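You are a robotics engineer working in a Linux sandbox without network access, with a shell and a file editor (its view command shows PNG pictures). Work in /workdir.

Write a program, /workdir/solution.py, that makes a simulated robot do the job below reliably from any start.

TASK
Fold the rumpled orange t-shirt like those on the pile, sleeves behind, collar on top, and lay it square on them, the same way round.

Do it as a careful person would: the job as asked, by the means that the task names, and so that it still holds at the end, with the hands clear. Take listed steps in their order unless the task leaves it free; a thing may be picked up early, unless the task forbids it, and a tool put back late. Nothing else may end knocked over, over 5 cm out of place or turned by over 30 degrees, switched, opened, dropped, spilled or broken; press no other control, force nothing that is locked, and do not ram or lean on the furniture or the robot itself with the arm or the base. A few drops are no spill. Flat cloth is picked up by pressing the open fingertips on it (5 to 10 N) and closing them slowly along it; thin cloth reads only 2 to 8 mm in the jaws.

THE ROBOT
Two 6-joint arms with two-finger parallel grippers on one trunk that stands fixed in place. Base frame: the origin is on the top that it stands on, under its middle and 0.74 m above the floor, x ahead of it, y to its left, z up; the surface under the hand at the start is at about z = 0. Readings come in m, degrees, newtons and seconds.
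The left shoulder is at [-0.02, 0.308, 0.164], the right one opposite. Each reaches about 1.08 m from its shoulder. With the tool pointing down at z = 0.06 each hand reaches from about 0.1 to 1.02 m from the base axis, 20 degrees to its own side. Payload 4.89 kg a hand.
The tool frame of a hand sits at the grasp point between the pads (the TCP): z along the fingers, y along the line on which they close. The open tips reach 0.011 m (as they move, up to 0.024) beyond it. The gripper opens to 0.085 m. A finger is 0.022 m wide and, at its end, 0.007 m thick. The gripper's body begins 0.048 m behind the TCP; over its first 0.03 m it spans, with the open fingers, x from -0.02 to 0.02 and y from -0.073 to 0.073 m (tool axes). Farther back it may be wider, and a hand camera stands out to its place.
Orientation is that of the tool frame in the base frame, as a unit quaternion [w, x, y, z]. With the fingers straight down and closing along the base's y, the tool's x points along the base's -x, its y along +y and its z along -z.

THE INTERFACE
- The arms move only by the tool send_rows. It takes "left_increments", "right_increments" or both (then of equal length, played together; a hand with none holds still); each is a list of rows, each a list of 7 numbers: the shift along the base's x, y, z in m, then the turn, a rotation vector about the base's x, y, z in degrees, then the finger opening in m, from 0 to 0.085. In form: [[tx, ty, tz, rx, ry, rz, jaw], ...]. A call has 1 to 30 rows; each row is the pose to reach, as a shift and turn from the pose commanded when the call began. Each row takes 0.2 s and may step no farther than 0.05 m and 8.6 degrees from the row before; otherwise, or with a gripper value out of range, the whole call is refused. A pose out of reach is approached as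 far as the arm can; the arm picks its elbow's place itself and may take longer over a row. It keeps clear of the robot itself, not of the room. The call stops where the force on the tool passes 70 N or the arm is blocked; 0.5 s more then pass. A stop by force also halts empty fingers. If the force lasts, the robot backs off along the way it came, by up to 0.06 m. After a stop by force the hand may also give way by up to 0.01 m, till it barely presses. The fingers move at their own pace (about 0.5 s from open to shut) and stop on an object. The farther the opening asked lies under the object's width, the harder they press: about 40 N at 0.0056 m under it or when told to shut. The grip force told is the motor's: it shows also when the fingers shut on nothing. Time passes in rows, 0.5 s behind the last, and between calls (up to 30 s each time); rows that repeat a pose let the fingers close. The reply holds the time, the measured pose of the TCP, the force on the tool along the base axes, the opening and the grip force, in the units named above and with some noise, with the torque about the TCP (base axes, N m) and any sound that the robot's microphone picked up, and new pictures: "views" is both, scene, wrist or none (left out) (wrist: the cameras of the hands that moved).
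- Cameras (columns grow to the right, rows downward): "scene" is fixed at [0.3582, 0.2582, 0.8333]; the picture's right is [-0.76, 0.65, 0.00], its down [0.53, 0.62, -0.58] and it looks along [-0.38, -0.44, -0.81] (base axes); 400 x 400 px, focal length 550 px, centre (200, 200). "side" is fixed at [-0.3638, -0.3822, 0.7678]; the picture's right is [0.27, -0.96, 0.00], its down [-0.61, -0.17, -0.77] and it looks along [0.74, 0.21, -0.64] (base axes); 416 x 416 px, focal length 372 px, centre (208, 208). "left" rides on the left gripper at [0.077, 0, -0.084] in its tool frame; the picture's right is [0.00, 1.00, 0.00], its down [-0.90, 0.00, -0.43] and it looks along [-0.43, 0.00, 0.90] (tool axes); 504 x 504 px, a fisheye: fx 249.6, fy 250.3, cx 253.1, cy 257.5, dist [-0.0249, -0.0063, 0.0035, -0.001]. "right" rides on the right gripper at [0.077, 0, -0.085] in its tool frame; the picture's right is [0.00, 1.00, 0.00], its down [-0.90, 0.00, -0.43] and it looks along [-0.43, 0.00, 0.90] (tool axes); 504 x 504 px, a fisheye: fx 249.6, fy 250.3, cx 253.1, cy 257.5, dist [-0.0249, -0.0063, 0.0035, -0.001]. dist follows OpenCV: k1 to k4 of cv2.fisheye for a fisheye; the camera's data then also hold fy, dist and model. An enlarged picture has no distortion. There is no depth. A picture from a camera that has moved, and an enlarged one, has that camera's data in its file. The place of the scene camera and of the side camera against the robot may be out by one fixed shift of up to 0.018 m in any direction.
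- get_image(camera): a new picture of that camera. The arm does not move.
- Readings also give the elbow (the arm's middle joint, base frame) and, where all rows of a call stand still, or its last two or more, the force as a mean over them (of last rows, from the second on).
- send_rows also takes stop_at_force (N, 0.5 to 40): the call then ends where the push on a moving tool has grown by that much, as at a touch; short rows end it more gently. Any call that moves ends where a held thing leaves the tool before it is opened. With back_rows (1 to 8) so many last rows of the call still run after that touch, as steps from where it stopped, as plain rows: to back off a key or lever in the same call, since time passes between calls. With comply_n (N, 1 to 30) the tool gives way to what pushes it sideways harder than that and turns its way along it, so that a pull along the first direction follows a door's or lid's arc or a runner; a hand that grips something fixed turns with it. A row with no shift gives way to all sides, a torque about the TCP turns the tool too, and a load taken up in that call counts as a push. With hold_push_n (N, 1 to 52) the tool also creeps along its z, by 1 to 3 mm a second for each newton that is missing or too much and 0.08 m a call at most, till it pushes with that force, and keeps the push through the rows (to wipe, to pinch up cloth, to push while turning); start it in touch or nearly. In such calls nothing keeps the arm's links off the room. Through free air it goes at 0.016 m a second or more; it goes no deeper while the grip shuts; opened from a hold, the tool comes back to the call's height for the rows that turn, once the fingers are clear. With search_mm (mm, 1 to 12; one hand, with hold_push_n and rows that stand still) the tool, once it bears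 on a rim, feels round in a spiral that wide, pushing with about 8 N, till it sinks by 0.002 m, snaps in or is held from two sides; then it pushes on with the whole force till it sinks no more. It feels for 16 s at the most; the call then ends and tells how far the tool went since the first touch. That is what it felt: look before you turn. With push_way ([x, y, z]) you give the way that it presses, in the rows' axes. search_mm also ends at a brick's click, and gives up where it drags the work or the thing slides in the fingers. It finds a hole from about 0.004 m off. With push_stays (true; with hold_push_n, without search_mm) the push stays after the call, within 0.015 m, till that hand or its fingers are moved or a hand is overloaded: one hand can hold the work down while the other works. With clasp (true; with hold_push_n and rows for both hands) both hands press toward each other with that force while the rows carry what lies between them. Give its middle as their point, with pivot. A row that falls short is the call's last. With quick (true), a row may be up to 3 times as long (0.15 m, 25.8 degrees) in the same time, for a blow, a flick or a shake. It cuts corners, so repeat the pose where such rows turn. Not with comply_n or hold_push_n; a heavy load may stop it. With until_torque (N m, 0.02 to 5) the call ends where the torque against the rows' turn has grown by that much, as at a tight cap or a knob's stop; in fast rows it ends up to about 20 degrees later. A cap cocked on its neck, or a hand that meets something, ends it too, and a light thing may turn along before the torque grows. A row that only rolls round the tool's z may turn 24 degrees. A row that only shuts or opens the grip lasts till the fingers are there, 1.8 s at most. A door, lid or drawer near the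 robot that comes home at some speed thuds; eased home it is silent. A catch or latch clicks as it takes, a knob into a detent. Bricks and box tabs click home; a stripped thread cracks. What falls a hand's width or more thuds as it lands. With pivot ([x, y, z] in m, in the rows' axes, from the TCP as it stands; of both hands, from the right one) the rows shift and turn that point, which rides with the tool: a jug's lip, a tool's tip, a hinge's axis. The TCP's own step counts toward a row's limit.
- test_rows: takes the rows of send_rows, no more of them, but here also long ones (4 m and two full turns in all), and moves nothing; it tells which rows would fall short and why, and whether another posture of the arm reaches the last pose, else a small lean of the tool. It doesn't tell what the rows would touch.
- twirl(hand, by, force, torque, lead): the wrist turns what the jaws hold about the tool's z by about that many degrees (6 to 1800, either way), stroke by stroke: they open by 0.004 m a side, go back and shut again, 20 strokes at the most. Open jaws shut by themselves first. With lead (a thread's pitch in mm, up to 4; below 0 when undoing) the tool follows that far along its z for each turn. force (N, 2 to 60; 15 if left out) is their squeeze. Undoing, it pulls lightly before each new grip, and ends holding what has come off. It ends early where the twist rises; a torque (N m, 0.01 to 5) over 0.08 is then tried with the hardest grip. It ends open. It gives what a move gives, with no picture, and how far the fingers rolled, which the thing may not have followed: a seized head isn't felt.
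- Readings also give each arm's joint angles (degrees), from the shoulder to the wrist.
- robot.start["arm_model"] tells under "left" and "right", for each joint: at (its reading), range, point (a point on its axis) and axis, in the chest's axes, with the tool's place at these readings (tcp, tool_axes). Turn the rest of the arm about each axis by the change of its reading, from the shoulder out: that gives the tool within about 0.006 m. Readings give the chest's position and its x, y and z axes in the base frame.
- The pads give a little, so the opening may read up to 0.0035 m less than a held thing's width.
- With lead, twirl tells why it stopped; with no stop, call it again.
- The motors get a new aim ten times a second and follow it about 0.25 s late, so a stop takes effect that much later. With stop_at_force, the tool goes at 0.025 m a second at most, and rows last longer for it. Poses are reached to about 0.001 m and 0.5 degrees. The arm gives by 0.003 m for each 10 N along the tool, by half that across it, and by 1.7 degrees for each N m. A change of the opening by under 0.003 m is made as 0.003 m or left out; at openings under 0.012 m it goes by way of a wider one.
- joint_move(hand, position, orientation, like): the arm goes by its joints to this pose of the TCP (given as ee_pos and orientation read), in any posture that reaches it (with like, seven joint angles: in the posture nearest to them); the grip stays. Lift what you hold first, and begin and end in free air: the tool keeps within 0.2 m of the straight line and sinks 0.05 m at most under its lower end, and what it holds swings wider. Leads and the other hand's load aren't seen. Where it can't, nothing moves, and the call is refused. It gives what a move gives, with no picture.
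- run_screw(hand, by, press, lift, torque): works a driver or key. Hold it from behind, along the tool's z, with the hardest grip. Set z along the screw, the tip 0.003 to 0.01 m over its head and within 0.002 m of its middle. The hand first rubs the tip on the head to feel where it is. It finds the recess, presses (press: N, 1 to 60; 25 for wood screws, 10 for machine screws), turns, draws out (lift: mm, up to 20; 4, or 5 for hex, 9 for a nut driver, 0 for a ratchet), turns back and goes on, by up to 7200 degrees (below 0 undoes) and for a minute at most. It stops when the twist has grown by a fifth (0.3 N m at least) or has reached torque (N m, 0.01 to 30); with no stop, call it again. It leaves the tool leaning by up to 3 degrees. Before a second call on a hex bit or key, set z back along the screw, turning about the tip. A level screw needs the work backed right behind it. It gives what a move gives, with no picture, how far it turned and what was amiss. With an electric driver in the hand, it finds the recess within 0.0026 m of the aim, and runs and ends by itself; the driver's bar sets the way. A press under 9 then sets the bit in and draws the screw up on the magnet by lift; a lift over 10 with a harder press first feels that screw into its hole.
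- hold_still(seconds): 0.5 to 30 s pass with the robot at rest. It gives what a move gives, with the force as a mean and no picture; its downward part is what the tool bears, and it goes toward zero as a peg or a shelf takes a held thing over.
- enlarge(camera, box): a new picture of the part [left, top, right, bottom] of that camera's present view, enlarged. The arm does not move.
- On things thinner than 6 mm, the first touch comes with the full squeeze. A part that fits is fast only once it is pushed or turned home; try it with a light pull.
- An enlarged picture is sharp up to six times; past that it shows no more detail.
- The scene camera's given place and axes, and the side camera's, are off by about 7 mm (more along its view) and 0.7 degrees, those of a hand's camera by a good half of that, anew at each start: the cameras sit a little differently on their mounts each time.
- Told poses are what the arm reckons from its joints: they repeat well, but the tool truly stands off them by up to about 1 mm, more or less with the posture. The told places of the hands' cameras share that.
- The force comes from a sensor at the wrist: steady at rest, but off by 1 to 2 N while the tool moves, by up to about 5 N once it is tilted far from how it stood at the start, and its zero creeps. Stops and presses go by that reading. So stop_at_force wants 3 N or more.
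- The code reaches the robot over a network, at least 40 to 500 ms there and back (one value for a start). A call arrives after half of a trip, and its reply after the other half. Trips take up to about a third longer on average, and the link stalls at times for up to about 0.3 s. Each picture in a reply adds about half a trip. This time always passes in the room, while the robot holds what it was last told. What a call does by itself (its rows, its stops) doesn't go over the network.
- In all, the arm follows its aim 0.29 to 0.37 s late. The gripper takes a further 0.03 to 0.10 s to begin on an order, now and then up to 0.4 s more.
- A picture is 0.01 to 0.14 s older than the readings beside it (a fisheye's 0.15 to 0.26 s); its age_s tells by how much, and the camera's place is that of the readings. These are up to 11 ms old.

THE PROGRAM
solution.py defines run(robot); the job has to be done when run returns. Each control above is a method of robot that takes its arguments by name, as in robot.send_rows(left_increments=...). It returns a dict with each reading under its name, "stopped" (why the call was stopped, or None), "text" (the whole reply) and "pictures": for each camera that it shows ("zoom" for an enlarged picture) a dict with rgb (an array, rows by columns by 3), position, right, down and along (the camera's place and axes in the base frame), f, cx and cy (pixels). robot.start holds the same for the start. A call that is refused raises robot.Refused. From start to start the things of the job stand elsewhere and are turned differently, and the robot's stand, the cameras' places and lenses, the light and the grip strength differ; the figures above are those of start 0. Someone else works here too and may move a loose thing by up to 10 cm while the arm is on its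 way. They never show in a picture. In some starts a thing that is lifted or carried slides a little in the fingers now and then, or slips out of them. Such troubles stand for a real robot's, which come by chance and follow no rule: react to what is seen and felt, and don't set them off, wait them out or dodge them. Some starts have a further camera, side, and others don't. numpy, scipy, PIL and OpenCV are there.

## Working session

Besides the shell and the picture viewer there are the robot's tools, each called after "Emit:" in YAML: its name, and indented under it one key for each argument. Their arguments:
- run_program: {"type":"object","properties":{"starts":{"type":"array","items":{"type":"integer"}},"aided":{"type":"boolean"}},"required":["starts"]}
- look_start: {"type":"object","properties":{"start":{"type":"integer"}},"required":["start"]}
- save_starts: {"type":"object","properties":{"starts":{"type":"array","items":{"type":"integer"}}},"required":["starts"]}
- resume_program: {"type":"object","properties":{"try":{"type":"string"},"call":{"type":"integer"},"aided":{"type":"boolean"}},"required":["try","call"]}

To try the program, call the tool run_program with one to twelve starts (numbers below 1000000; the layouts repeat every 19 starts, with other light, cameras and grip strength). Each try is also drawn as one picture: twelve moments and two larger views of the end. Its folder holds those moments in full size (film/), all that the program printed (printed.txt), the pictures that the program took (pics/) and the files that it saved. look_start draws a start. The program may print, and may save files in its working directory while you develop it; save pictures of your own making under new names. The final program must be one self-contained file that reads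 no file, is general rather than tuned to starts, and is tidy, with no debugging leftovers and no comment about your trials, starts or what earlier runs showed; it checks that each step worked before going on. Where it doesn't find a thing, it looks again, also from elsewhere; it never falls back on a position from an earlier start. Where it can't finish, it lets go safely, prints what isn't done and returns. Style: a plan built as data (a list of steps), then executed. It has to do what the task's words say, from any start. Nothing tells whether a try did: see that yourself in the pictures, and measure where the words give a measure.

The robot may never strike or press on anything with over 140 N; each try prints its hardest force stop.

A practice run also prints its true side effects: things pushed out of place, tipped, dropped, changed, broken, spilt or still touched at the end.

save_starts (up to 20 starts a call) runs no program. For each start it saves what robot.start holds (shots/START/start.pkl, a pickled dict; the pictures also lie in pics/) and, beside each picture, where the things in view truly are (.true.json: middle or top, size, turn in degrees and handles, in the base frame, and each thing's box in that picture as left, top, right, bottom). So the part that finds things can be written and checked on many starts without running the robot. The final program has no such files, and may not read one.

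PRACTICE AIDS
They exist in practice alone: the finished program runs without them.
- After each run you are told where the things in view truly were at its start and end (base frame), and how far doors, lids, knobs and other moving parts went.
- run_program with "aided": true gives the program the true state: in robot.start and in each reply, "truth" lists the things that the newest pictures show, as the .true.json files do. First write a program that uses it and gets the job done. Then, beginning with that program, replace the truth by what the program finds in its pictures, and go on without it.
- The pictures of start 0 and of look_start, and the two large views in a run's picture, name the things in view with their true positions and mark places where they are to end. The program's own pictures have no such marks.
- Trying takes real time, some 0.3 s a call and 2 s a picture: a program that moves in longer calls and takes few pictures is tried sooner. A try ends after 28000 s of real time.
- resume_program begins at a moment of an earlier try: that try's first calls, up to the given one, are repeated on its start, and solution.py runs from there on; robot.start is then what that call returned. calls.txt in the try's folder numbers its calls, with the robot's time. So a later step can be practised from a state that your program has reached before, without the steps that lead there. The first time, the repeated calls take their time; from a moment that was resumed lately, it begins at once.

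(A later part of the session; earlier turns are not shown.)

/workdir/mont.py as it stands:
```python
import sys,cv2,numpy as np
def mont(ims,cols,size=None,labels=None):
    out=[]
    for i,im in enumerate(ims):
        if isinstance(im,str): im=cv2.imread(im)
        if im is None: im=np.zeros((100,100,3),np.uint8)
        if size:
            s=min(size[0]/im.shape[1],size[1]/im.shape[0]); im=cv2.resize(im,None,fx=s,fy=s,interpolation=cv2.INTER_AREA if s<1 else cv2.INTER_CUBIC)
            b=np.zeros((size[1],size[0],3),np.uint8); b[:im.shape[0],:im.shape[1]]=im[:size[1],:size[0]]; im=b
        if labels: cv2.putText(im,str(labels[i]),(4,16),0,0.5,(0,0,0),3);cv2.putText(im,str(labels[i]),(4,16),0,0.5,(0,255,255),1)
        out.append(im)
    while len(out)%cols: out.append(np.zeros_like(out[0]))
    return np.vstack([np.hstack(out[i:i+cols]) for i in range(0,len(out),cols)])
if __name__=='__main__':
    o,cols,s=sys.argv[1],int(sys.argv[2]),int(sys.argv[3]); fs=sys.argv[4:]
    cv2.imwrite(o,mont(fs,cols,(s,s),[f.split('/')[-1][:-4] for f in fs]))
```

View /workdir/v/s0.png

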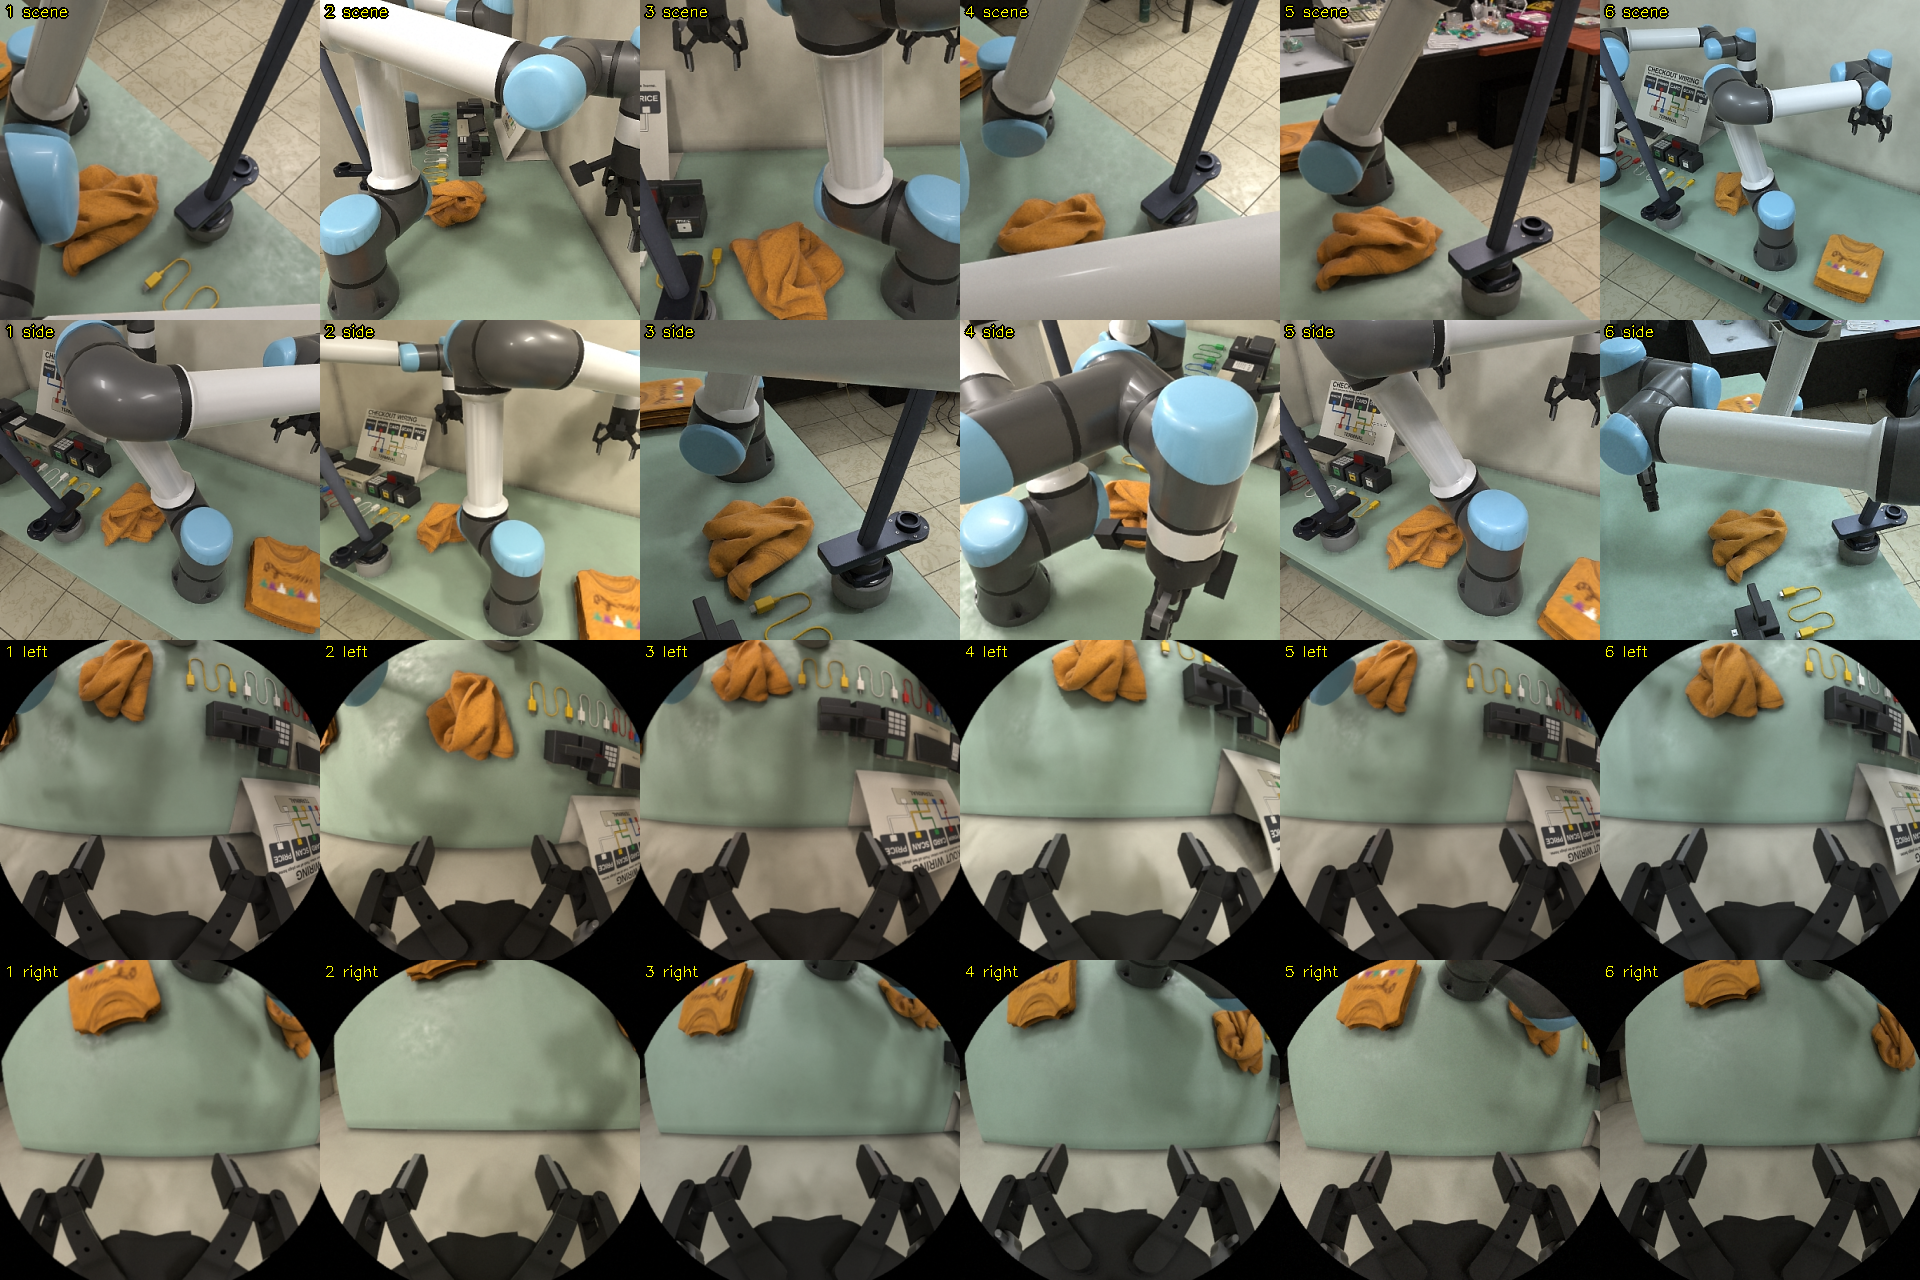

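View /workdir/v/s1.png

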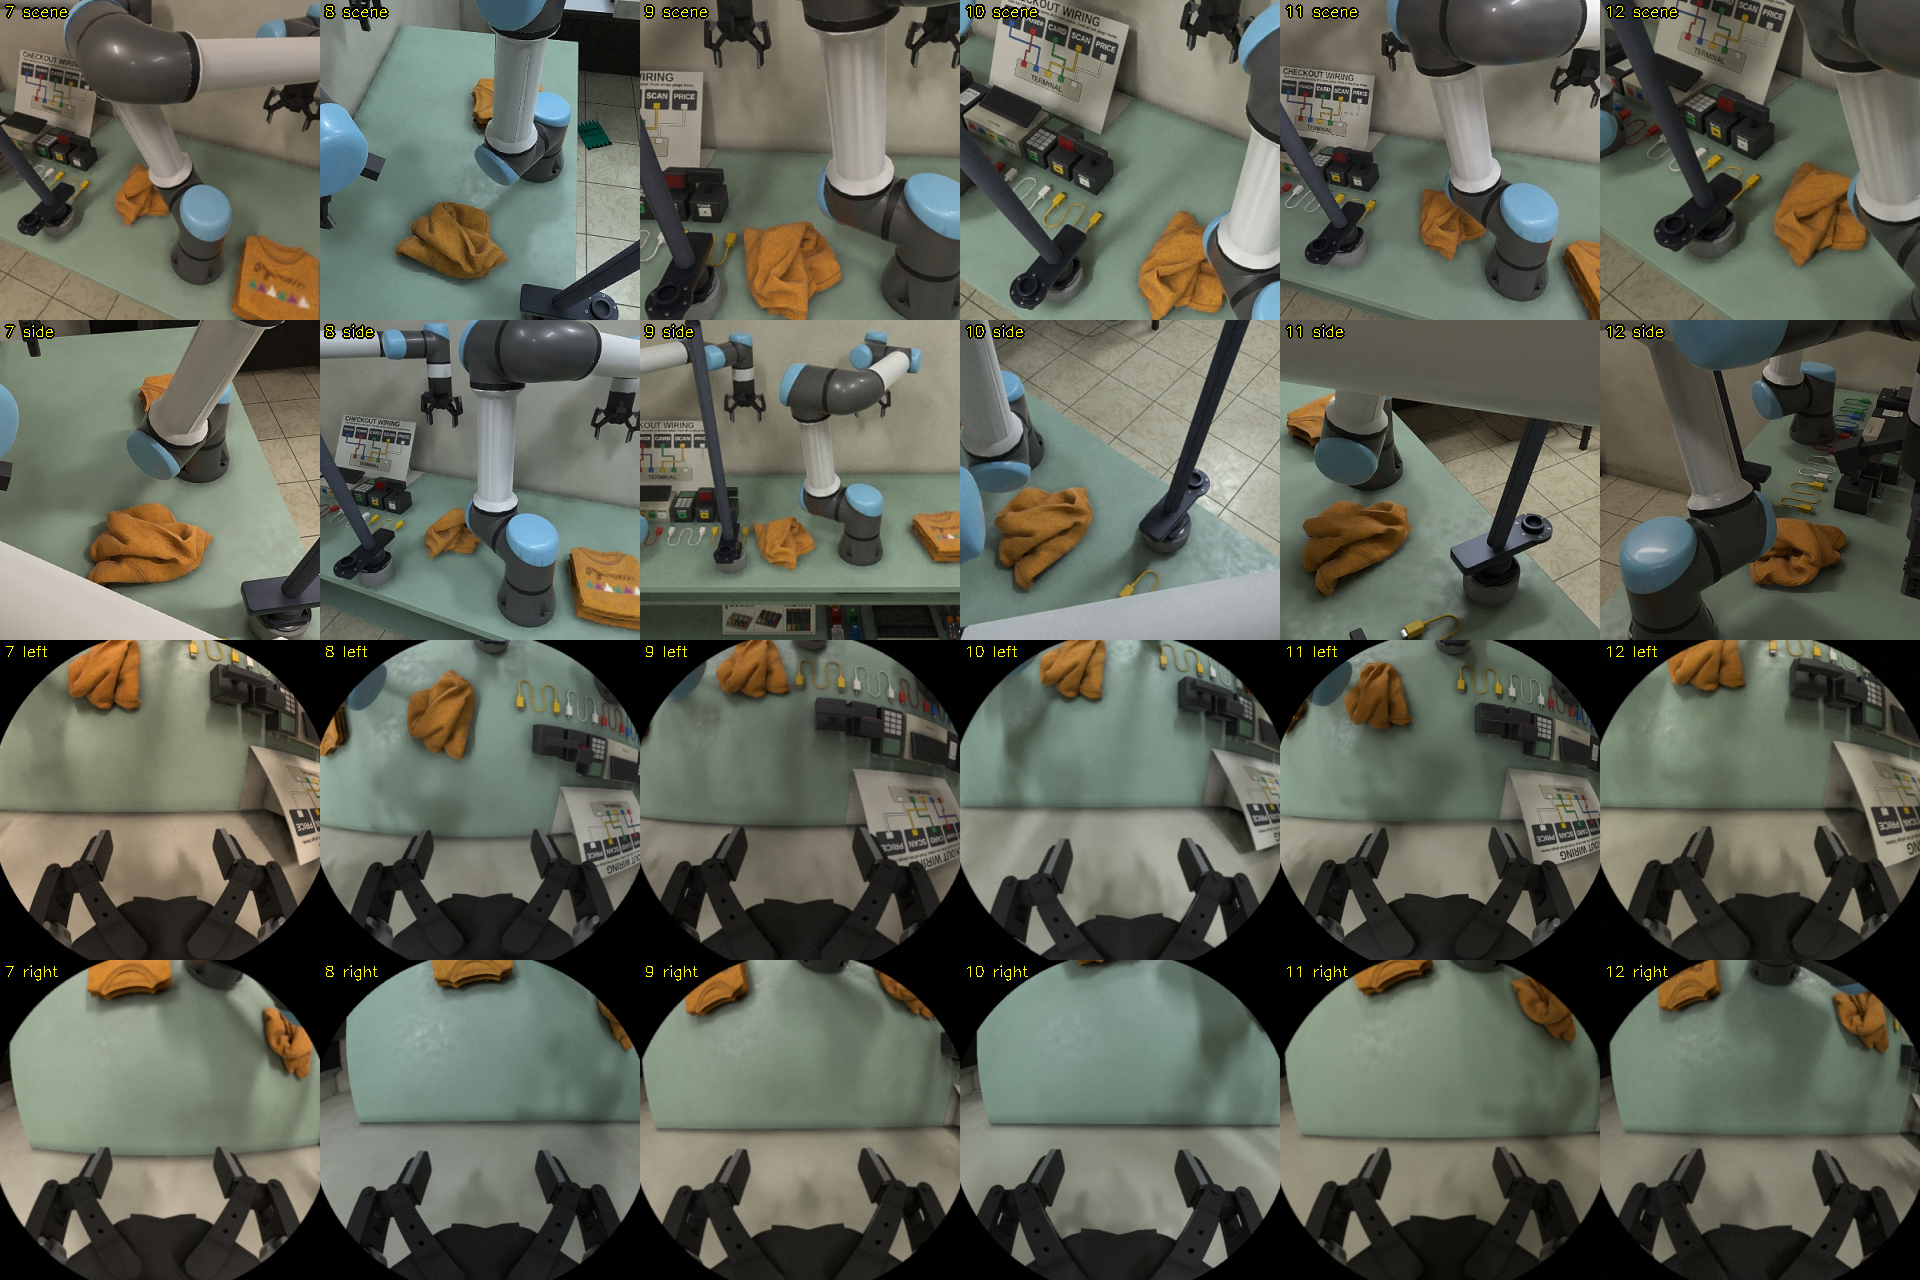

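View /workdir/v/s2.png

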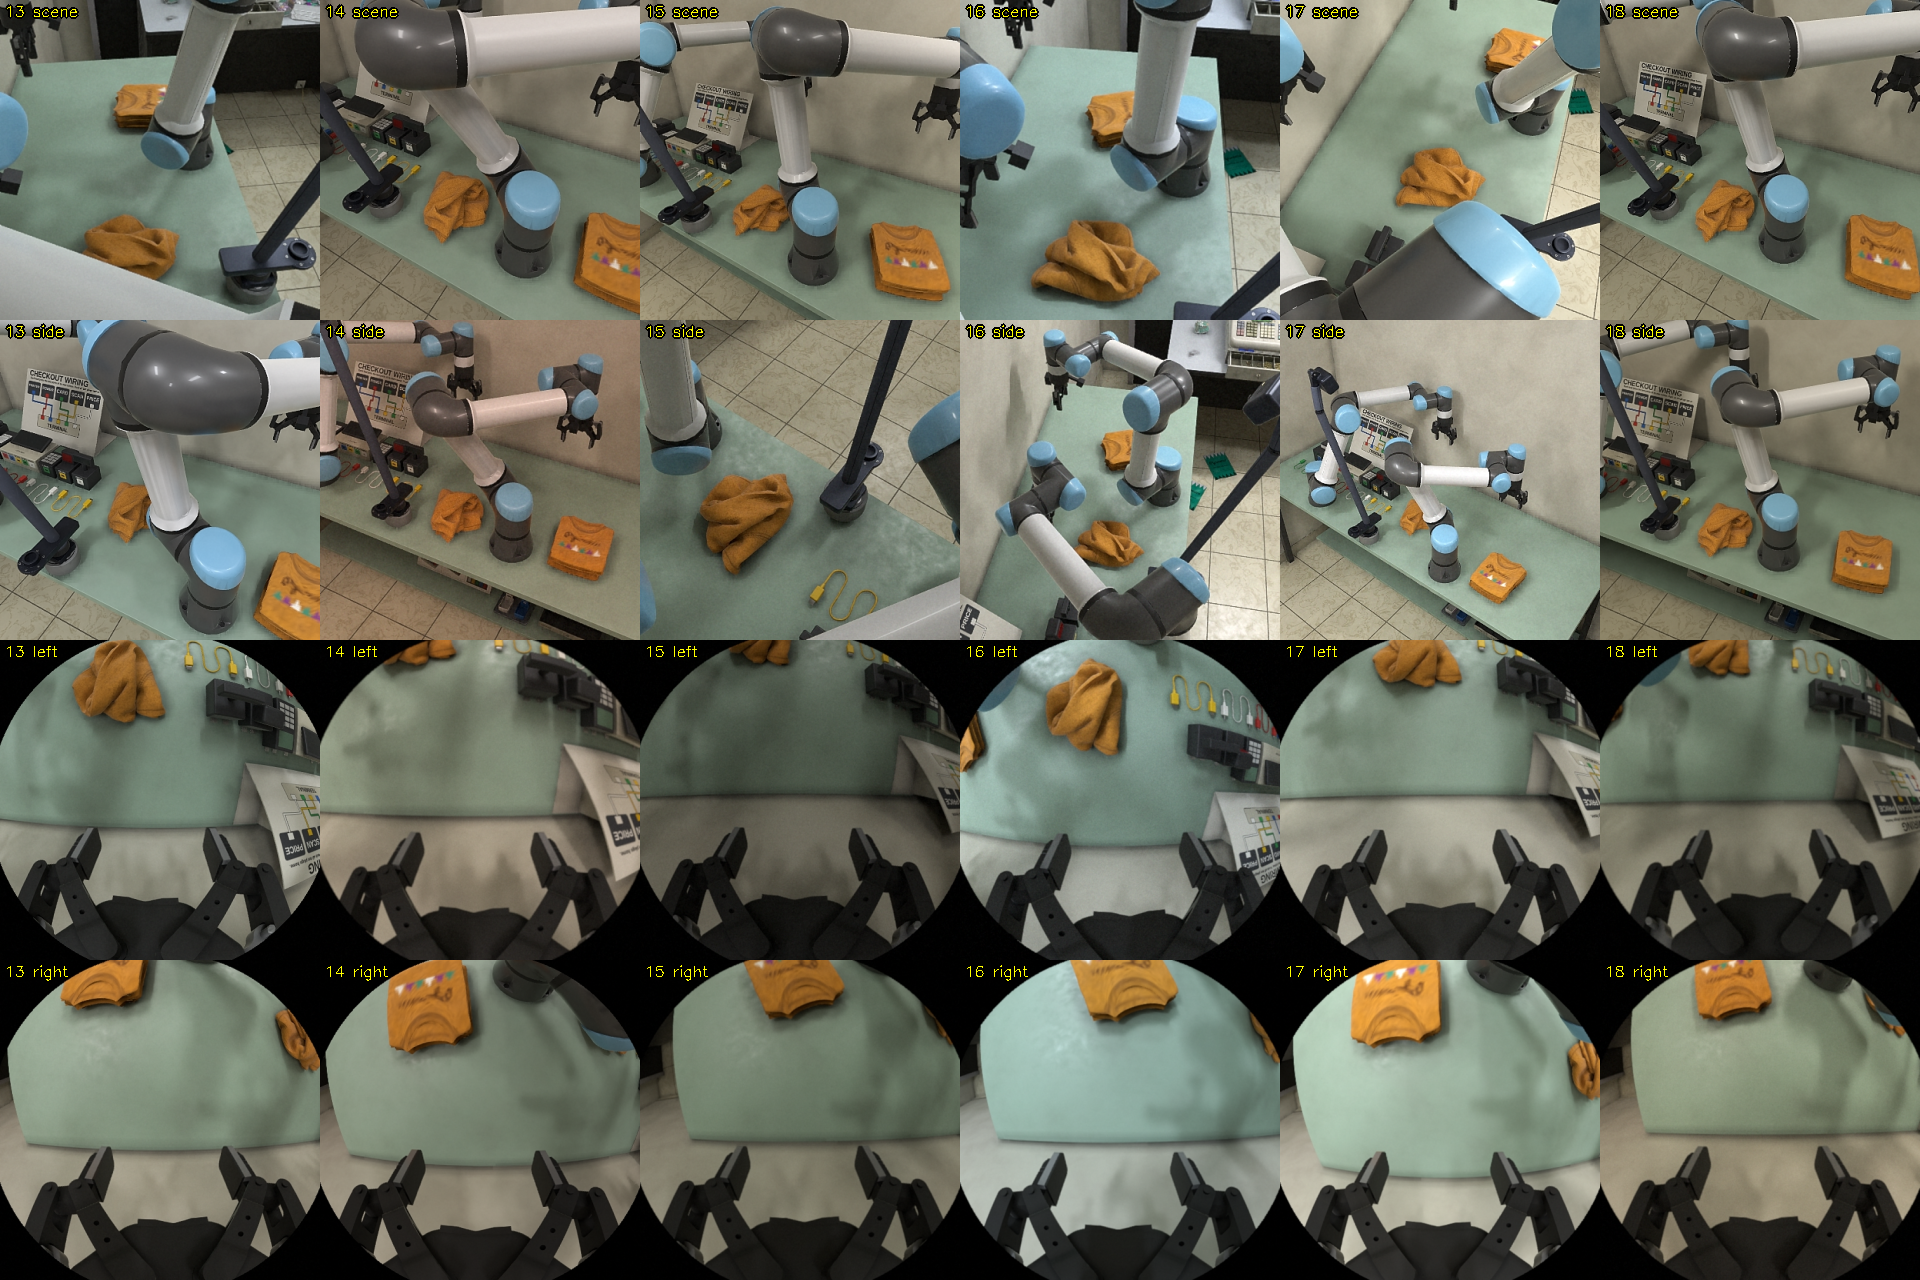

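```bash
cd /workdir; python3 -c "
import pickle, json, numpy as np,glob
for i in range(19):
    seen={}
    for f in glob.glob(f'shots/{i}/pics/*.true.json'):
        for t in json.load(open(f))['things']: t.pop('box',0); seen[t['name']]=t
    print('--',i)
    for n,t in seen.items():
        if n=='orange t-shirt': print('  ',n,t['centre'],t['top_z'],t['lies_open'])
        elif 'pile' in n or 'shirt' in n: print('  ',t)
        else: print('  ',n,t.get('centre',t.get('top')),t.get('size'))
"

```

```text
-- 0
   orange t-shirt [0.213, -0.163, 0.026] 0.073 0.24
   yellow plug [0.164, 0.022, 0.008] [0.018, 0.016, 0.05]
-- 1
   orange t-shirt [0.15, -0.148, 0.026] 0.073 0.24
   {'name': 'folded orange t-shirt', 'centre': [0.158, -0.615, 0.01], 'size': [0.189, 0.229, 0.021], 'yaw': -80.0, 'tilt': 0, 'foot_top_z': [-0.002, 0.022]}
   yellow plug [0.164, 0.13, 0.008] [0.018, 0.016, 0.05]
   yellow lead [0.13, 0.076, 0.003] None
   white plug [0.166, 0.174, 0.008] [0.018, 0.016, 0.055]
-- 2
   orange t-shirt [0.255, -0.074, 0.026] 0.073 0.24
   yellow plug [0.214, 0.18, 0.008] [0.018, 0.016, 0.05]
   yellow lead [0.18, 0.126, 0.003] None
   white plug [0.217, 0.224, 0.008] [0.018, 0.016, 0.055]
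-- 3
   orange t-shirt [0.122, -0.167, 0.026] 0.073 0.24
   yellow plug [0.164, 0.08, 0.008] [0.018, 0.016, 0.05]
   white plug [0.167, 0.124, 0.008] [0.018, 0.016, 0.055]
   yellow lead [0.13, 0.026, 0.003] None
   {'name': 'folded orange t-shirt', 'centre': [0.17, -0.738, 0.052], 'size': [0.189, 0.229, 0.021], 'yaw': -104.0, 'tilt': 0, 'foot_top_z': [0.042, 0.062]}
-- 4
   orange t-shirt [0.215, -0.12, 0.026] 0.073 0.24
   yellow plug [0.164, 0.13, 0.008] [0.018, 0.016, 0.05]
   {'name': 'folded orange t-shirt', 'centre': [0.122, -0.682, 0.031], 'size': [0.189, 0.229, 0.021], 'yaw': -87.0, 'tilt': 0, 'foot_top_z': [0.018, 0.043]}
-- 5
   orange t-shirt [0.124, -0.205, 0.026] 0.073 0.24
   yellow plug [0.164, 0.13, 0.008] [0.018, 0.016, 0.05]
   {'name': 'folded orange t-shirt', 'centre': [0.102, -0.649, 0.01], 'size': [0.189, 0.229, 0.021], 'yaw': -106.0, 'tilt': 0, 'foot_top_z': [-0.002, 0.022]}
-- 6
   orange t-shirt [0.264, -0.112, 0.026] 0.073 0.24
   yellow plug [0.214, 0.18, 0.008] [0.018, 0.016, 0.05]
   {'name': 'folded orange t-shirt', 'centre': [0.133, -0.657, 0.031], 'size': [0.189, 0.229, 0.021], 'yaw': -82.0, 'tilt': 0, 'foot_top_z': [0.018, 0.043]}
   yellow lead [0.18, 0.126, 0.003] None
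-- 7
   orange t-shirt [0.217, -0.18, 0.026] 0.073 0.23
   {'name': 'folded orange t-shirt', 'centre': [0.067, -0.619, 0.01], 'size': [0.189, 0.229, 0.021], 'yaw': -90.0, 'tilt': 0, 'foot_top_z': [-0.002, 0.022]}
   yellow plug [0.164, 0.13, 0.008] [0.018, 0.016, 0.05]
-- 8
   orange t-shirt [0.249, -0.133, 0.026] 0.073 0.24
   yellow plug [0.214, 0.18, 0.008] [0.018, 0.016, 0.05]
   yellow lead [0.18, 0.126, 0.003] None
-- 9
   orange t-shirt [0.103, -0.155, 0.026] 0.073 0.24
   yellow plug [0.164, 0.08, 0.008] [0.018, 0.016, 0.05]
   white plug [0.166, 0.124, 0.008] [0.018, 0.016, 0.055]
   yellow lead [0.13, 0.026, 0.003] None
-- 10
   orange t-shirt [0.171, -0.208, 0.026] 0.073 0.24
-- 11
   orange t-shirt [0.182, -0.215, 0.026] 0.073 0.24
   yellow plug [0.164, 0.13, 0.008] [0.018, 0.016, 0.05]
-- 12
   orange t-shirt [0.181, -0.136, 0.026] 0.073 0.24
   yellow plug [0.164, 0.13, 0.008] [0.018, 0.016, 0.05]
   wiring chart [0.497, 0.38, 0.133] [0.42, 0.183, 0.265]
   white plug [0.166, 0.174, 0.008] [0.018, 0.016, 0.055]
-- 13
   orange t-shirt [0.267, -0.086, 0.026] 0.073 0.24
   yellow plug [0.214, 0.18, 0.008] [0.018, 0.016, 0.05]
   {'name': 'folded orange t-shirt', 'centre': [0.163, -0.636, 0.01], 'size': [0.189, 0.229, 0.021], 'yaw': -100.0, 'tilt': 0, 'foot_top_z': [-0.002, 0.022]}
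   yellow lead [0.18, 0.126, 0.003] None
   white plug [0.216, 0.224, 0.008] [0.018, 0.016, 0.055]
-- 14
   orange t-shirt [0.109, -0.175, 0.026] 0.073 0.24
   {'name': 'folded orange t-shirt', 'centre': [0.15, -0.632, 0.01], 'size': [0.189, 0.229, 0.021], 'yaw': -87.0, 'tilt': 0, 'foot_top_z': [-0.002, 0.022]}
   yellow plug [0.164, 0.13, 0.008] [0.018, 0.016, 0.05]
   wiring chart [0.497, 0.38, 0.133] [0.42, 0.183, 0.265]
   yellow lead [0.13, 0.076, 0.003] None
   white plug [0.166, 0.174, 0.008] [0.018, 0.016, 0.055]
-- 15
   orange t-shirt [0.164, -0.159, 0.026] 0.073 0.24
   {'name': 'folded orange t-shirt', 'centre': [0.197, -0.644, 0.01], 'size': [0.189, 0.229, 0.021], 'yaw': -70.0, 'tilt': 0, 'foot_top_z': [-0.002, 0.022]}
-- 16
   orange t-shirt [0.241, -0.134, 0.026] 0.073 0.24
   {'name': 'folded orange t-shirt', 'centre': [0.23, -0.596, 0.01], 'size': [0.189, 0.229, 0.021], 'yaw': -73.0, 'tilt': 0, 'foot_top_z': [-0.002, 0.022]}
   yellow plug [0.214, 0.18, 0.008] [0.018, 0.016, 0.05]
   yellow lead [0.18, 0.126, 0.003] None
   white plug [0.216, 0.224, 0.008] [0.018, 0.016, 0.055]
-- 17
   orange t-shirt [0.263, -0.092, 0.026] 0.073 0.24
   {'name': 'folded orange t-shirt', 'centre': [0.162, -0.644, 0.01], 'size': [0.189, 0.229, 0.021], 'yaw': -93.0, 'tilt': 0, 'foot_top_z': [-0.002, 0.022]}
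-- 18
   orange t-shirt [0.093, -0.188, 0.026] 0.073 0.24
   {'name': 'folded orange t-shirt', 'centre': [0.14, -0.684, 0.01], 'size': [0.189, 0.229, 0.021], 'yaw': -83.0, 'tilt': 0, 'foot_top_z': [-0.002, 0.022]}
```

Emit:
look_start:
  start: 17

```text
t: 0.0
left_ee_pos: [0.5601, -0.0338, 0.307]
left_orientation: [0.0, 0.0, 1.0, -0.001]
left_ft_force: [0.0, 0.0, 0.0]
left_torque: [0.0, 0.0, 0.0]
left_width: 0.0852
left_finger_force: 0.1
left_joint angles: [30.8, 23.5, 0.0, 67.2, 90.8, 90.0, 30.7]
left_elbow: [0.202, 0.3272, 0.5542]
right_ee_pos: [0.3743, -0.5533, 0.2627]
right_orientation: [0.0, -0.001, 1.0, -0.001]
right_ft_force: [0.0, 0.0, 0.0]
right_torque: [0.0, 0.0, 0.0]
right_width: 0.0852
right_finger_force: 0.1
right_joint angles: [-46.1, -24.4, 0.0, 121.2, 96.9, 90.1, -46.1]
right_elbow: [-0.0569, -0.289, 0.5511]
chest position: [-0.0, -0.0001, 0.164]
chest axes: [[1.0, 0.0, 0.0], [0.0, 1.0, 0.0], [0.0, 0.0, 1.0]]
pictures: runs/002_start17/pics/000_scene.png, runs/002_start17/pics/000_right.png, runs/002_start17/pics/000_left.png, runs/002_start17/pics/000_side.png
```

```bash
cd /workdir; python3 -c "
import pickle, json, numpy as np,glob
for i in range(19):
    seen={}
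    for f in glob.glob(f'shots/{i}/pics/*.true.json'):
        for t in json.load(open(f))['things']: t.pop('box',0); seen[t['name']]=t
    t=seen['orange t-shirt']; c=np.array(t['centre']); n=np.array(t['neck'])-c
    a=np.arctan2(n[1],n[0]); R=np.array([[np.cos(a),np.sin(a),0],[-np.sin(a),np.cos(a),0],[0,0,1]])
    print(i,round(np.degrees(a)),np.round((np.array(t['own_corners'])-c)@R.T,3).tolist(), list(t.keys()) if i==0 else '')
"
```

```text
0 173 [[-0.007, -0.018, -0.025], [0.051, 0.017, -0.025], [0.087, 0.038, -0.021], [-0.074, -0.066, -0.025]] ['name', 'centre', 'corners', 'top_z', 'own_corners', 'lies_open', 'neck']
1 160 [[-0.006, -0.018, -0.025], [0.052, 0.016, -0.025], [0.087, 0.038, -0.021], [-0.073, -0.066, -0.025]] 
2 -179 [[-0.006, -0.018, -0.025], [0.051, 0.016, -0.025], [0.088, 0.037, -0.021], [-0.073, -0.067, -0.025]] 
3 -168 [[-0.007, -0.018, -0.025], [0.05, 0.016, -0.025], [0.087, 0.038, -0.021], [-0.073, -0.066, -0.025]] 
4 178 [[-0.007, -0.017, -0.025], [0.05, 0.017, -0.025], [0.087, 0.038, -0.021], [-0.075, -0.066, -0.025]] 
5 157 [[-0.006, -0.018, -0.025], [0.052, 0.016, -0.025], [0.087, 0.037, -0.021], [-0.073, -0.066, -0.025]] 
6 -162 [[-0.007, -0.018, -0.025], [0.051, 0.016, -0.025], [0.087, 0.039, -0.021], [-0.073, -0.066, -0.025]] 
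7 169 [[-0.007, -0.018, -0.025], [0.051, 0.016, -0.025], [0.087, 0.037, -0.021], [-0.074, -0.065, -0.025]] 
8 156 [[-0.007, -0.017, -0.025], [0.052, 0.017, -0.025], [0.087, 0.038, -0.021], [-0.074, -0.066, -0.025]] 
9 -178 [[-0.007, -0.018, -0.025], [0.051, 0.017, -0.025], [0.088, 0.038, -0.021], [-0.073, -0.066, -0.025]] 
10 165 [[-0.007, -0.017, -0.025], [0.05, 0.017, -0.025], [0.087, 0.038, -0.021], [-0.074, -0.066, -0.025]] 
11 -178 [[-0.007, -0.018, -0.025], [0.052, 0.016, -0.025], [0.087, 0.038, -0.021], [-0.073, -0.065, -0.025]] 
12 179 [[-0.008, -0.017, -0.025], [0.051, 0.016, -0.025], [0.087, 0.038, -0.021], [-0.074, -0.065, -0.025]] 
13 -176 [[-0.006, -0.018, -0.025], [0.051, 0.015, -0.025], [0.088, 0.037, -0.021], [-0.074, -0.066, -0.025]] 
14 -177 [[-0.006, -0.018, -0.025], [0.051, 0.016, -0.025], [0.087, 0.039, -0.021], [-0.074, -0.066, -0.025]] 
15 163 [[-0.006, -0.018, -0.025], [0.051, 0.017, -0.025], [0.088, 0.038, -0.021], [-0.073, -0.066, -0.025]] 
16 163 [[-0.006, -0.018, -0.025], [0.051, 0.016, -0.025], [0.088, 0.038, -0.021], [-0.073, -0.066, -0.025]] 
17 -173 [[-0.006, -0.018, -0.025], [0.051, 0.017, -0.025], [0.087, 0.038, -0.021], [-0.073, -0.067, -0.025]] 
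18 172 [[-0.007, -0.017, -0.025], [0.051, 0.017, -0.025], [0.087, 0.038, -0.021], [-0.074, -0.066, -0.025]] 
```

```bash
cd /workdir; python3 mont.py v/a.png 2 700 runs/002_start17/pics/000_scene.png runs/002_start17/pics/000_right.png runs/002_start17/pics/000_left.png runs/002_start17/pics/000_side.png
```

```text
(no output)
```

View /workdir/v/a.png

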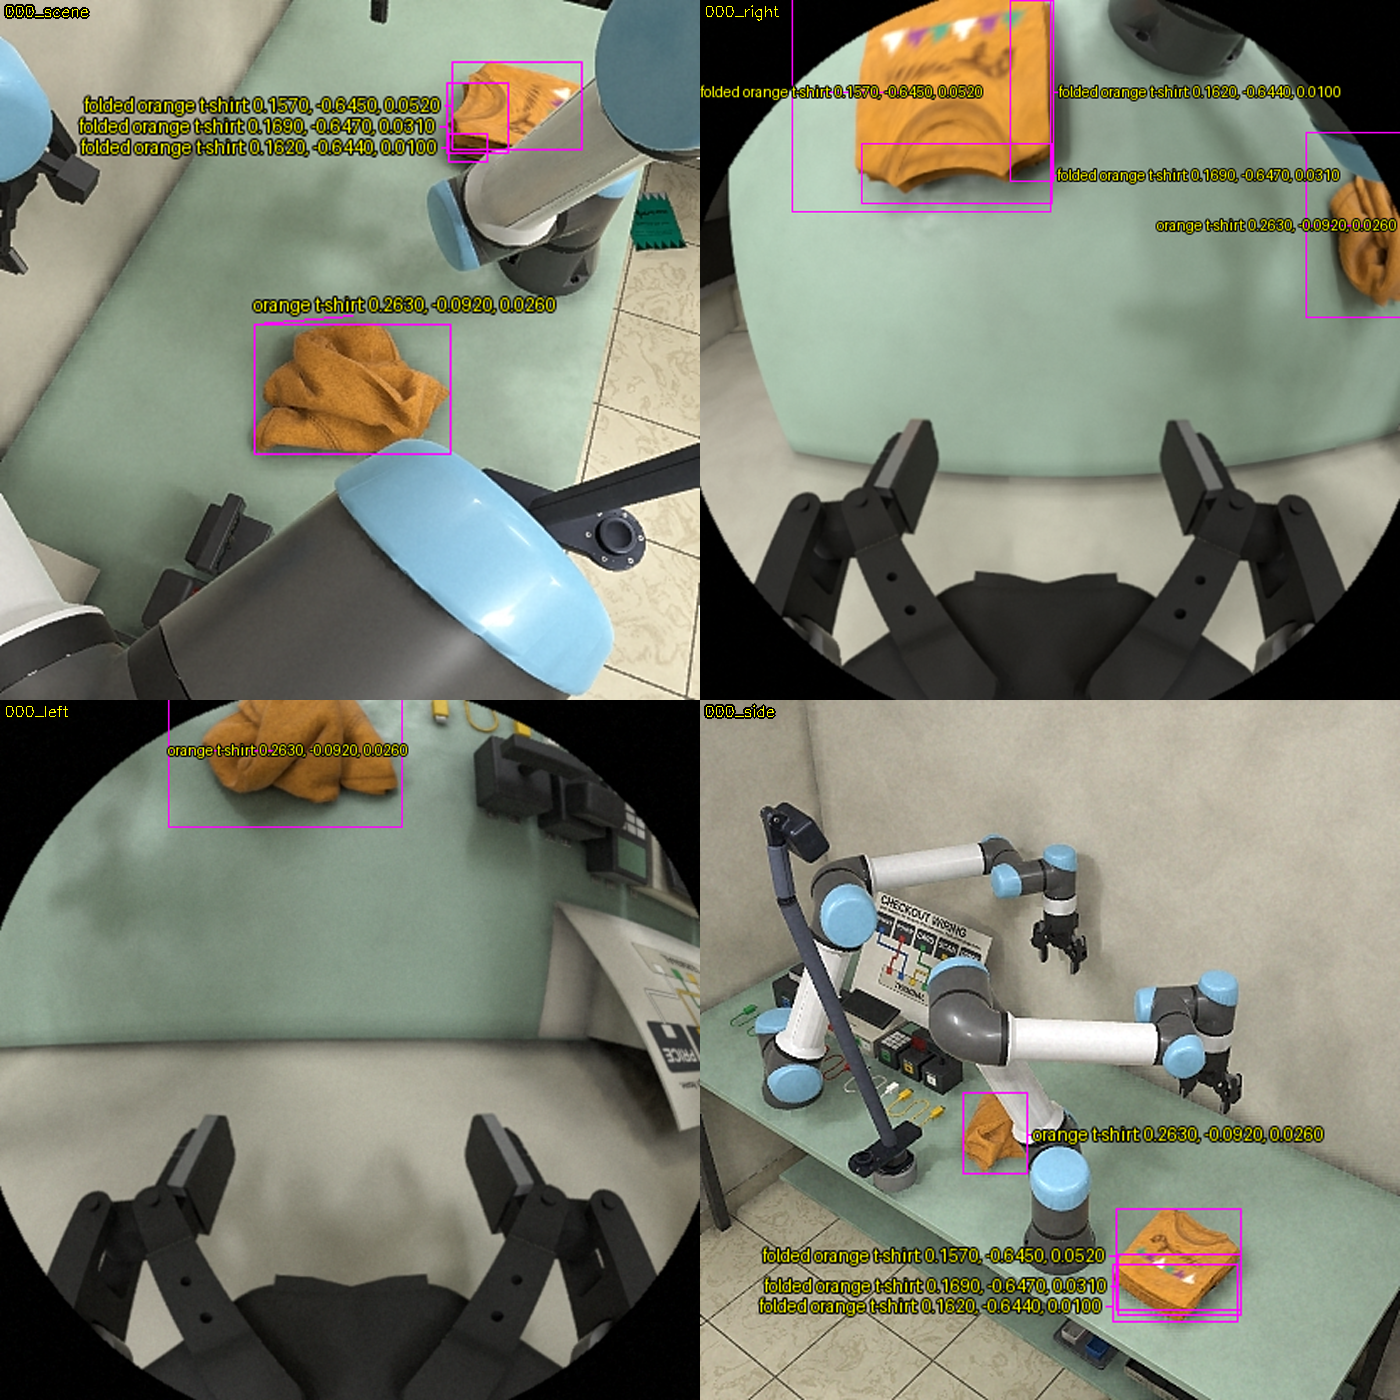

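```bash
mkdir -p /workdir/dev && cd /workdir && cat > dev/lib0.py <<'E'
import numpy as np, cv2, time, pickle
from scipy.spatial.transform import Rotation as Rot, Slerp

DOWN = Rot.from_quat([0, 1, 0, 0])
HANDS = ("left", "right")

def tool(yaw=0.0, pitch=0.0, roll=0.0):
    """pitch>0: fingers lean toward heading yaw"""
    return Rot.from_euler("z", yaw, degrees=True) * Rot.from_euler("y", -pitch, degrees=True) * Rot.from_euler("x", roll, degrees=True) * DOWN

class Rig:
    def __init__(s, robot):
        s.r = robot; s.last = robot.start; s.n = 0
        s.jaw = {h: (0.085 if s.last[h + "_width"] > 0.08 else (0.0 if s.last[h+"_finger_force"]>5 else s.last[h + "_width"])) for h in HANDS}
        s.log=[]
    def pos(s, h): return np.array(s.last[h + "_ee_pos"], float)
    def rot(s, h):
        w, x, y, z = s.last[h + "_orientation"]; return Rot.from_quat([x, y, z, w])
    def take(s, rep):
        if "left_ee_pos" in rep: s.last = rep
        return rep
    def path(s, h, pts, v=0.2, w=35):
        """pts: list of (pos, rot, jaw) any may be None"""
        p, r, j = s.pos(h), s.rot(h), s.jaw[h]; out = []
        for q in pts:
            q = list(q) + [None] * (4 - len(q))
            p2 = p if q[0] is None else np.array(q[0], float); r2 = r if q[1] is None else q[1]; j2 = j if q[2] is None else q[2]
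            rv = (r2 * r.inv()).as_rotvec()
            n = q[3] or max(1, int(np.ceil(max(np.linalg.norm(p2 - p) / (v * .2), np.degrees(np.linalg.norm(rv)) / (w * .2)))))
            for k in range(1, n + 1):
                out.append((p + (p2 - p) * k / n, Rot.from_rotvec(rv * k / n) * r, j + (j2 - j) * k / n))
            p, r, j = p2, r2, j2
        return out
    def play(s, paths, views="none", **kw):
        n = max(len(p) for p in paths.values())
        base = {h: (s.pos(h), s.rot(h)) for h in paths}
        i = 0
        while i < n:
            m = min(30, n - i); args = {}
            for h, p in paths.items():
                p0, r0 = base[h]; rows = []
                for k in range(i, i + m):
                    q = p[min(k, len(p) - 1)]
                    rows.append([*map(float, q[0] - p0), *map(float, (q[1] * r0.inv()).as_rotvec(degrees=True)), float(np.clip(q[2], 0, .085))])
                args[h + "_increments"] = rows; base[h] = q[:2]; s.jaw[h] = q[2]
            i += m
            t0=time.time()
            rep = s.take(s.r.send_rows(views=views if i >= n else "none", **args, **kw))
            s.show(rep, time.time()-t0)
            if rep["stopped"]: break
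        return rep
    def show(s, rep, dt=0):
        print(f"t={rep['t']:.1f} real={dt:.1f}", *[f"{h[0].upper()} {np.round(rep[h+'_ee_pos'],3).tolist()} F{rep[h+'_ft_force']} w{rep[h+'_width']} g{rep[h+'_finger_force']}" for h in HANDS], rep["stopped"] or "")
    def go(s, left=None, right=None, v=0.2, w=35, **kw):
        return s.play({h: s.path(h, p, v, w) for h, p in (("left", left), ("right", right)) if p}, **kw)
    def pic(s, cam, name=None):
        t0=time.time()
        rep = s.r.get_image(camera=cam); p = rep["pictures"][cam]
        tr = rep.get("truth")
        s.n += 1
        pickle.dump((p, tr), open(f"p{s.n:03d}_{name or cam}.pkl", "wb"))
        print('pic', s.n, cam, name, f'{time.time()-t0:.1f}s')
        for t in tr or []:
            if t["name"] == "orange t-shirt": print("   ", {k: v for k, v in t.items() if k not in ("name", "box")})
        return p
E
cat > dev/e1.py <<'E'
def run(robot):
    g = Rig(robot)
    print([a for a in dir(robot) if not a.startswith('_')])
    rep=g.go(left=[([0.33, -0.09, 0.35], tool(0, -25))], right=[([0.28, -0.66, 0.3], tool(0, -25))])
    print(rep['text'])
    g.pic("left"); g.pic("right")
    r=robot.enlarge(camera="left", box=[150,120,350,320]); print(r['text']); print({k:(v if k!='rgb' else v.shape) for k,v in r['pictures']['zoom'].items()})
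    r=robot.enlarge(camera="right", box=[130,110,370,350]); print(r['text'])
    rep=g.go(left=[([0.38, -0.05, 0.6], tool(0, -25))], right=[([0.40, -0.5, 0.6], tool(0, -25))])
    print(rep['text'])
    g.pic("left"); g.pic("right"); g.pic("scene"); g.pic("side")
    print(robot.test_rows(left_increments=[[0,-0.2,-0.55,0,0,0,0.085],[0,-0.3,-0.55,0,0,0,0.085],[0,-0.4,-0.55,0,0,0,0.085],[0,-0.5,-0.55,0,0,0,0.085],[0,-0.6,-0.55,0,0,0,0.085]])['text'])
    rep=robot.hold_still(seconds=5); print(rep['text'])
E
cat dev/lib0.py dev/e1.py > solution.py
```

```text
(no output)
```

Emit:
run_program:
  starts: [17]
  aided: true

```text
start 17: the program ran to its end; ended at 11 s after 12 calls; force stops 0; side effects: none; picture: runs/003_start17/film.png
truly, at the start (base frame, m): orange t-shirt middle [0.263, -0.092, 0.026], its own corners (two of the hem, then the upper outer ends) [[0.267, -0.073, 0.001], [0.215, -0.115, 0.001], [0.182, -0.141, 0.005], [0.327, -0.016, 0.001]], the middle of its top edge [0.149, -0.107, 0.001], 24% lying open; folded orange t-shirt middle [0.157, -0.645, 0.052], turned -91.0 degrees; folded orange t-shirt middle [0.169, -0.647, 0.031], turned -90.0 degrees; folded orange t-shirt middle [0.162, -0.644, 0.01], turned -93.0 degrees
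truly, at the end (base frame, m): orange t-shirt middle [0.263, -0.092, 0.026], its own corners (two of the hem, then the upper outer ends) [[0.267, -0.073, 0.001], [0.215, -0.115, 0.001], [0.182, -0.141, 0.005], [0.327, -0.016, 0.001]], the middle of its top edge [0.149, -0.107, 0.001], 24% lying open
joints allow a turn about the tool's z of: [210.0, -140.0]
chest position: [-0.0, -0.0001, 0.164]
chest axes: [[1.0, 0.0, 0.0], [0.0, 1.0, 0.0], [0.0, 0.0, 1.0]]
pic 3 left None 1.5s
    {'centre': [0.263, -0.092, 0.026], 'corners': [[0.243, -0.207, 0.005], [0.349, -0.143, 0.031], [0.34, 0.019, 0.008], [0.15, -0.073, 0.008]], 'top_z': 0.073, 'own_corners': [[0.267, -0.073, 0.001], [0.215, -0.115, 0.001], [0.182, -0.141, 0.005], [0.327, -0.016, 0.001]], 'lies_open': 0.24, 'neck': [0.149, -0.107, 0.001]}
pic 4 right None 1.7s
    {'centre': [0.263, -0.092, 0.026], 'corners': [[0.243, -0.207, 0.005], [0.349, -0.143, 0.031], [0.34, 0.019, 0.008], [0.15, -0.073, 0.008]], 'top_z': 0.073, 'own_corners': [[0.267, -0.073, 0.001], [0.215, -0.115, 0.001], [0.182, -0.141, 0.005], [0.327, -0.016, 0.001]], 'lies_open': 0.24, 'neck': [0.149, -0.107, 0.001]}
pic 5 scene None 0.7s
    {'centre': [0.263, -0.092, 0.026], 'corners': [[0.243, -0.207, 0.005], [0.349, -0.143, 0.031], [0.34, 0.019, 0.008], [0.15, -0.073, 0.008]], 'top_z': 0.073, 'own_corners': [[0.267, -0.073, 0.001], [0.215, -0.115, 0.001], [0.182, -0.141, 0.005], [0.327, -0.016, 0.001]], 'lies_open': 0.24, 'neck': [0.149, -0.107, 0.001]}
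pic 6 side None 0.9s
    {'centre': [0.263, -0.092, 0.026], 'corners': [[0.243, -0.207, 0.005], [0.349, -0.143, 0.031], [0.34, 0.019, 0.008], [0.15, -0.073, 0.008]], 'top_z': 0.073, 'own_corners': [[0.267, -0.073, 0.001], [0.215, -0.115, 0.001], [0.182, -0.141, 0.005], [0.327, -0.016, 0.001]], 'lies_open': 0.24, 'neck': [0.149, -0.107, 0.001]}
left hand would fall short: row 3, 4, 5 (row 3: joint 3 at its end (1 is at the shoulder); short by 0.052 m and 0.0 degrees; no clear posture reaches the last pose from here)
t: 10.8
left_ee_pos: [0.367, -0.0586, 0.5389]
left_orientation: [-0.218, -0.002, 0.976, -0.002]
left_ft_force: [1.4, 0.3, -0.1]
left_mean force: [1.09, 0.5, 0.07]
left_torque: [-0.04, 0.17, 0.02]
left_width: 0.0852
left_finger_force: 0.1
left_joint angles: [37.0, 37.9, 0.0, 3.6, 21.1, 74.9, 34.5]
left_elbow: [0.2641, 0.257, 0.4989]
right_ee_pos: [0.3519, -0.5638, 0.4797]
right_orientation: [-0.216, 0.0, 0.976, -0.001]
right_ft_force: [0.1, -1.2, 1.3]
right_mean force: [0.04, -1.15, 1.31]
right_torque: [0.14, -0.08, -0.07]
right_width: 0.0852
right_finger_force: 0.0
right_joint angles: [-38.6, -8.1, 0.0, 75.8, 47.8, 105.4, -35.9]
right_elbow: [0.018, -0.377, 0.5849]
chest position: [-0.0, -0.0001, 0.164]
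chest axes: [[1.0, 0.0, 0.0], [0.0, 1.0, 0.0], [0.0, 0.0, 1.0]]
```

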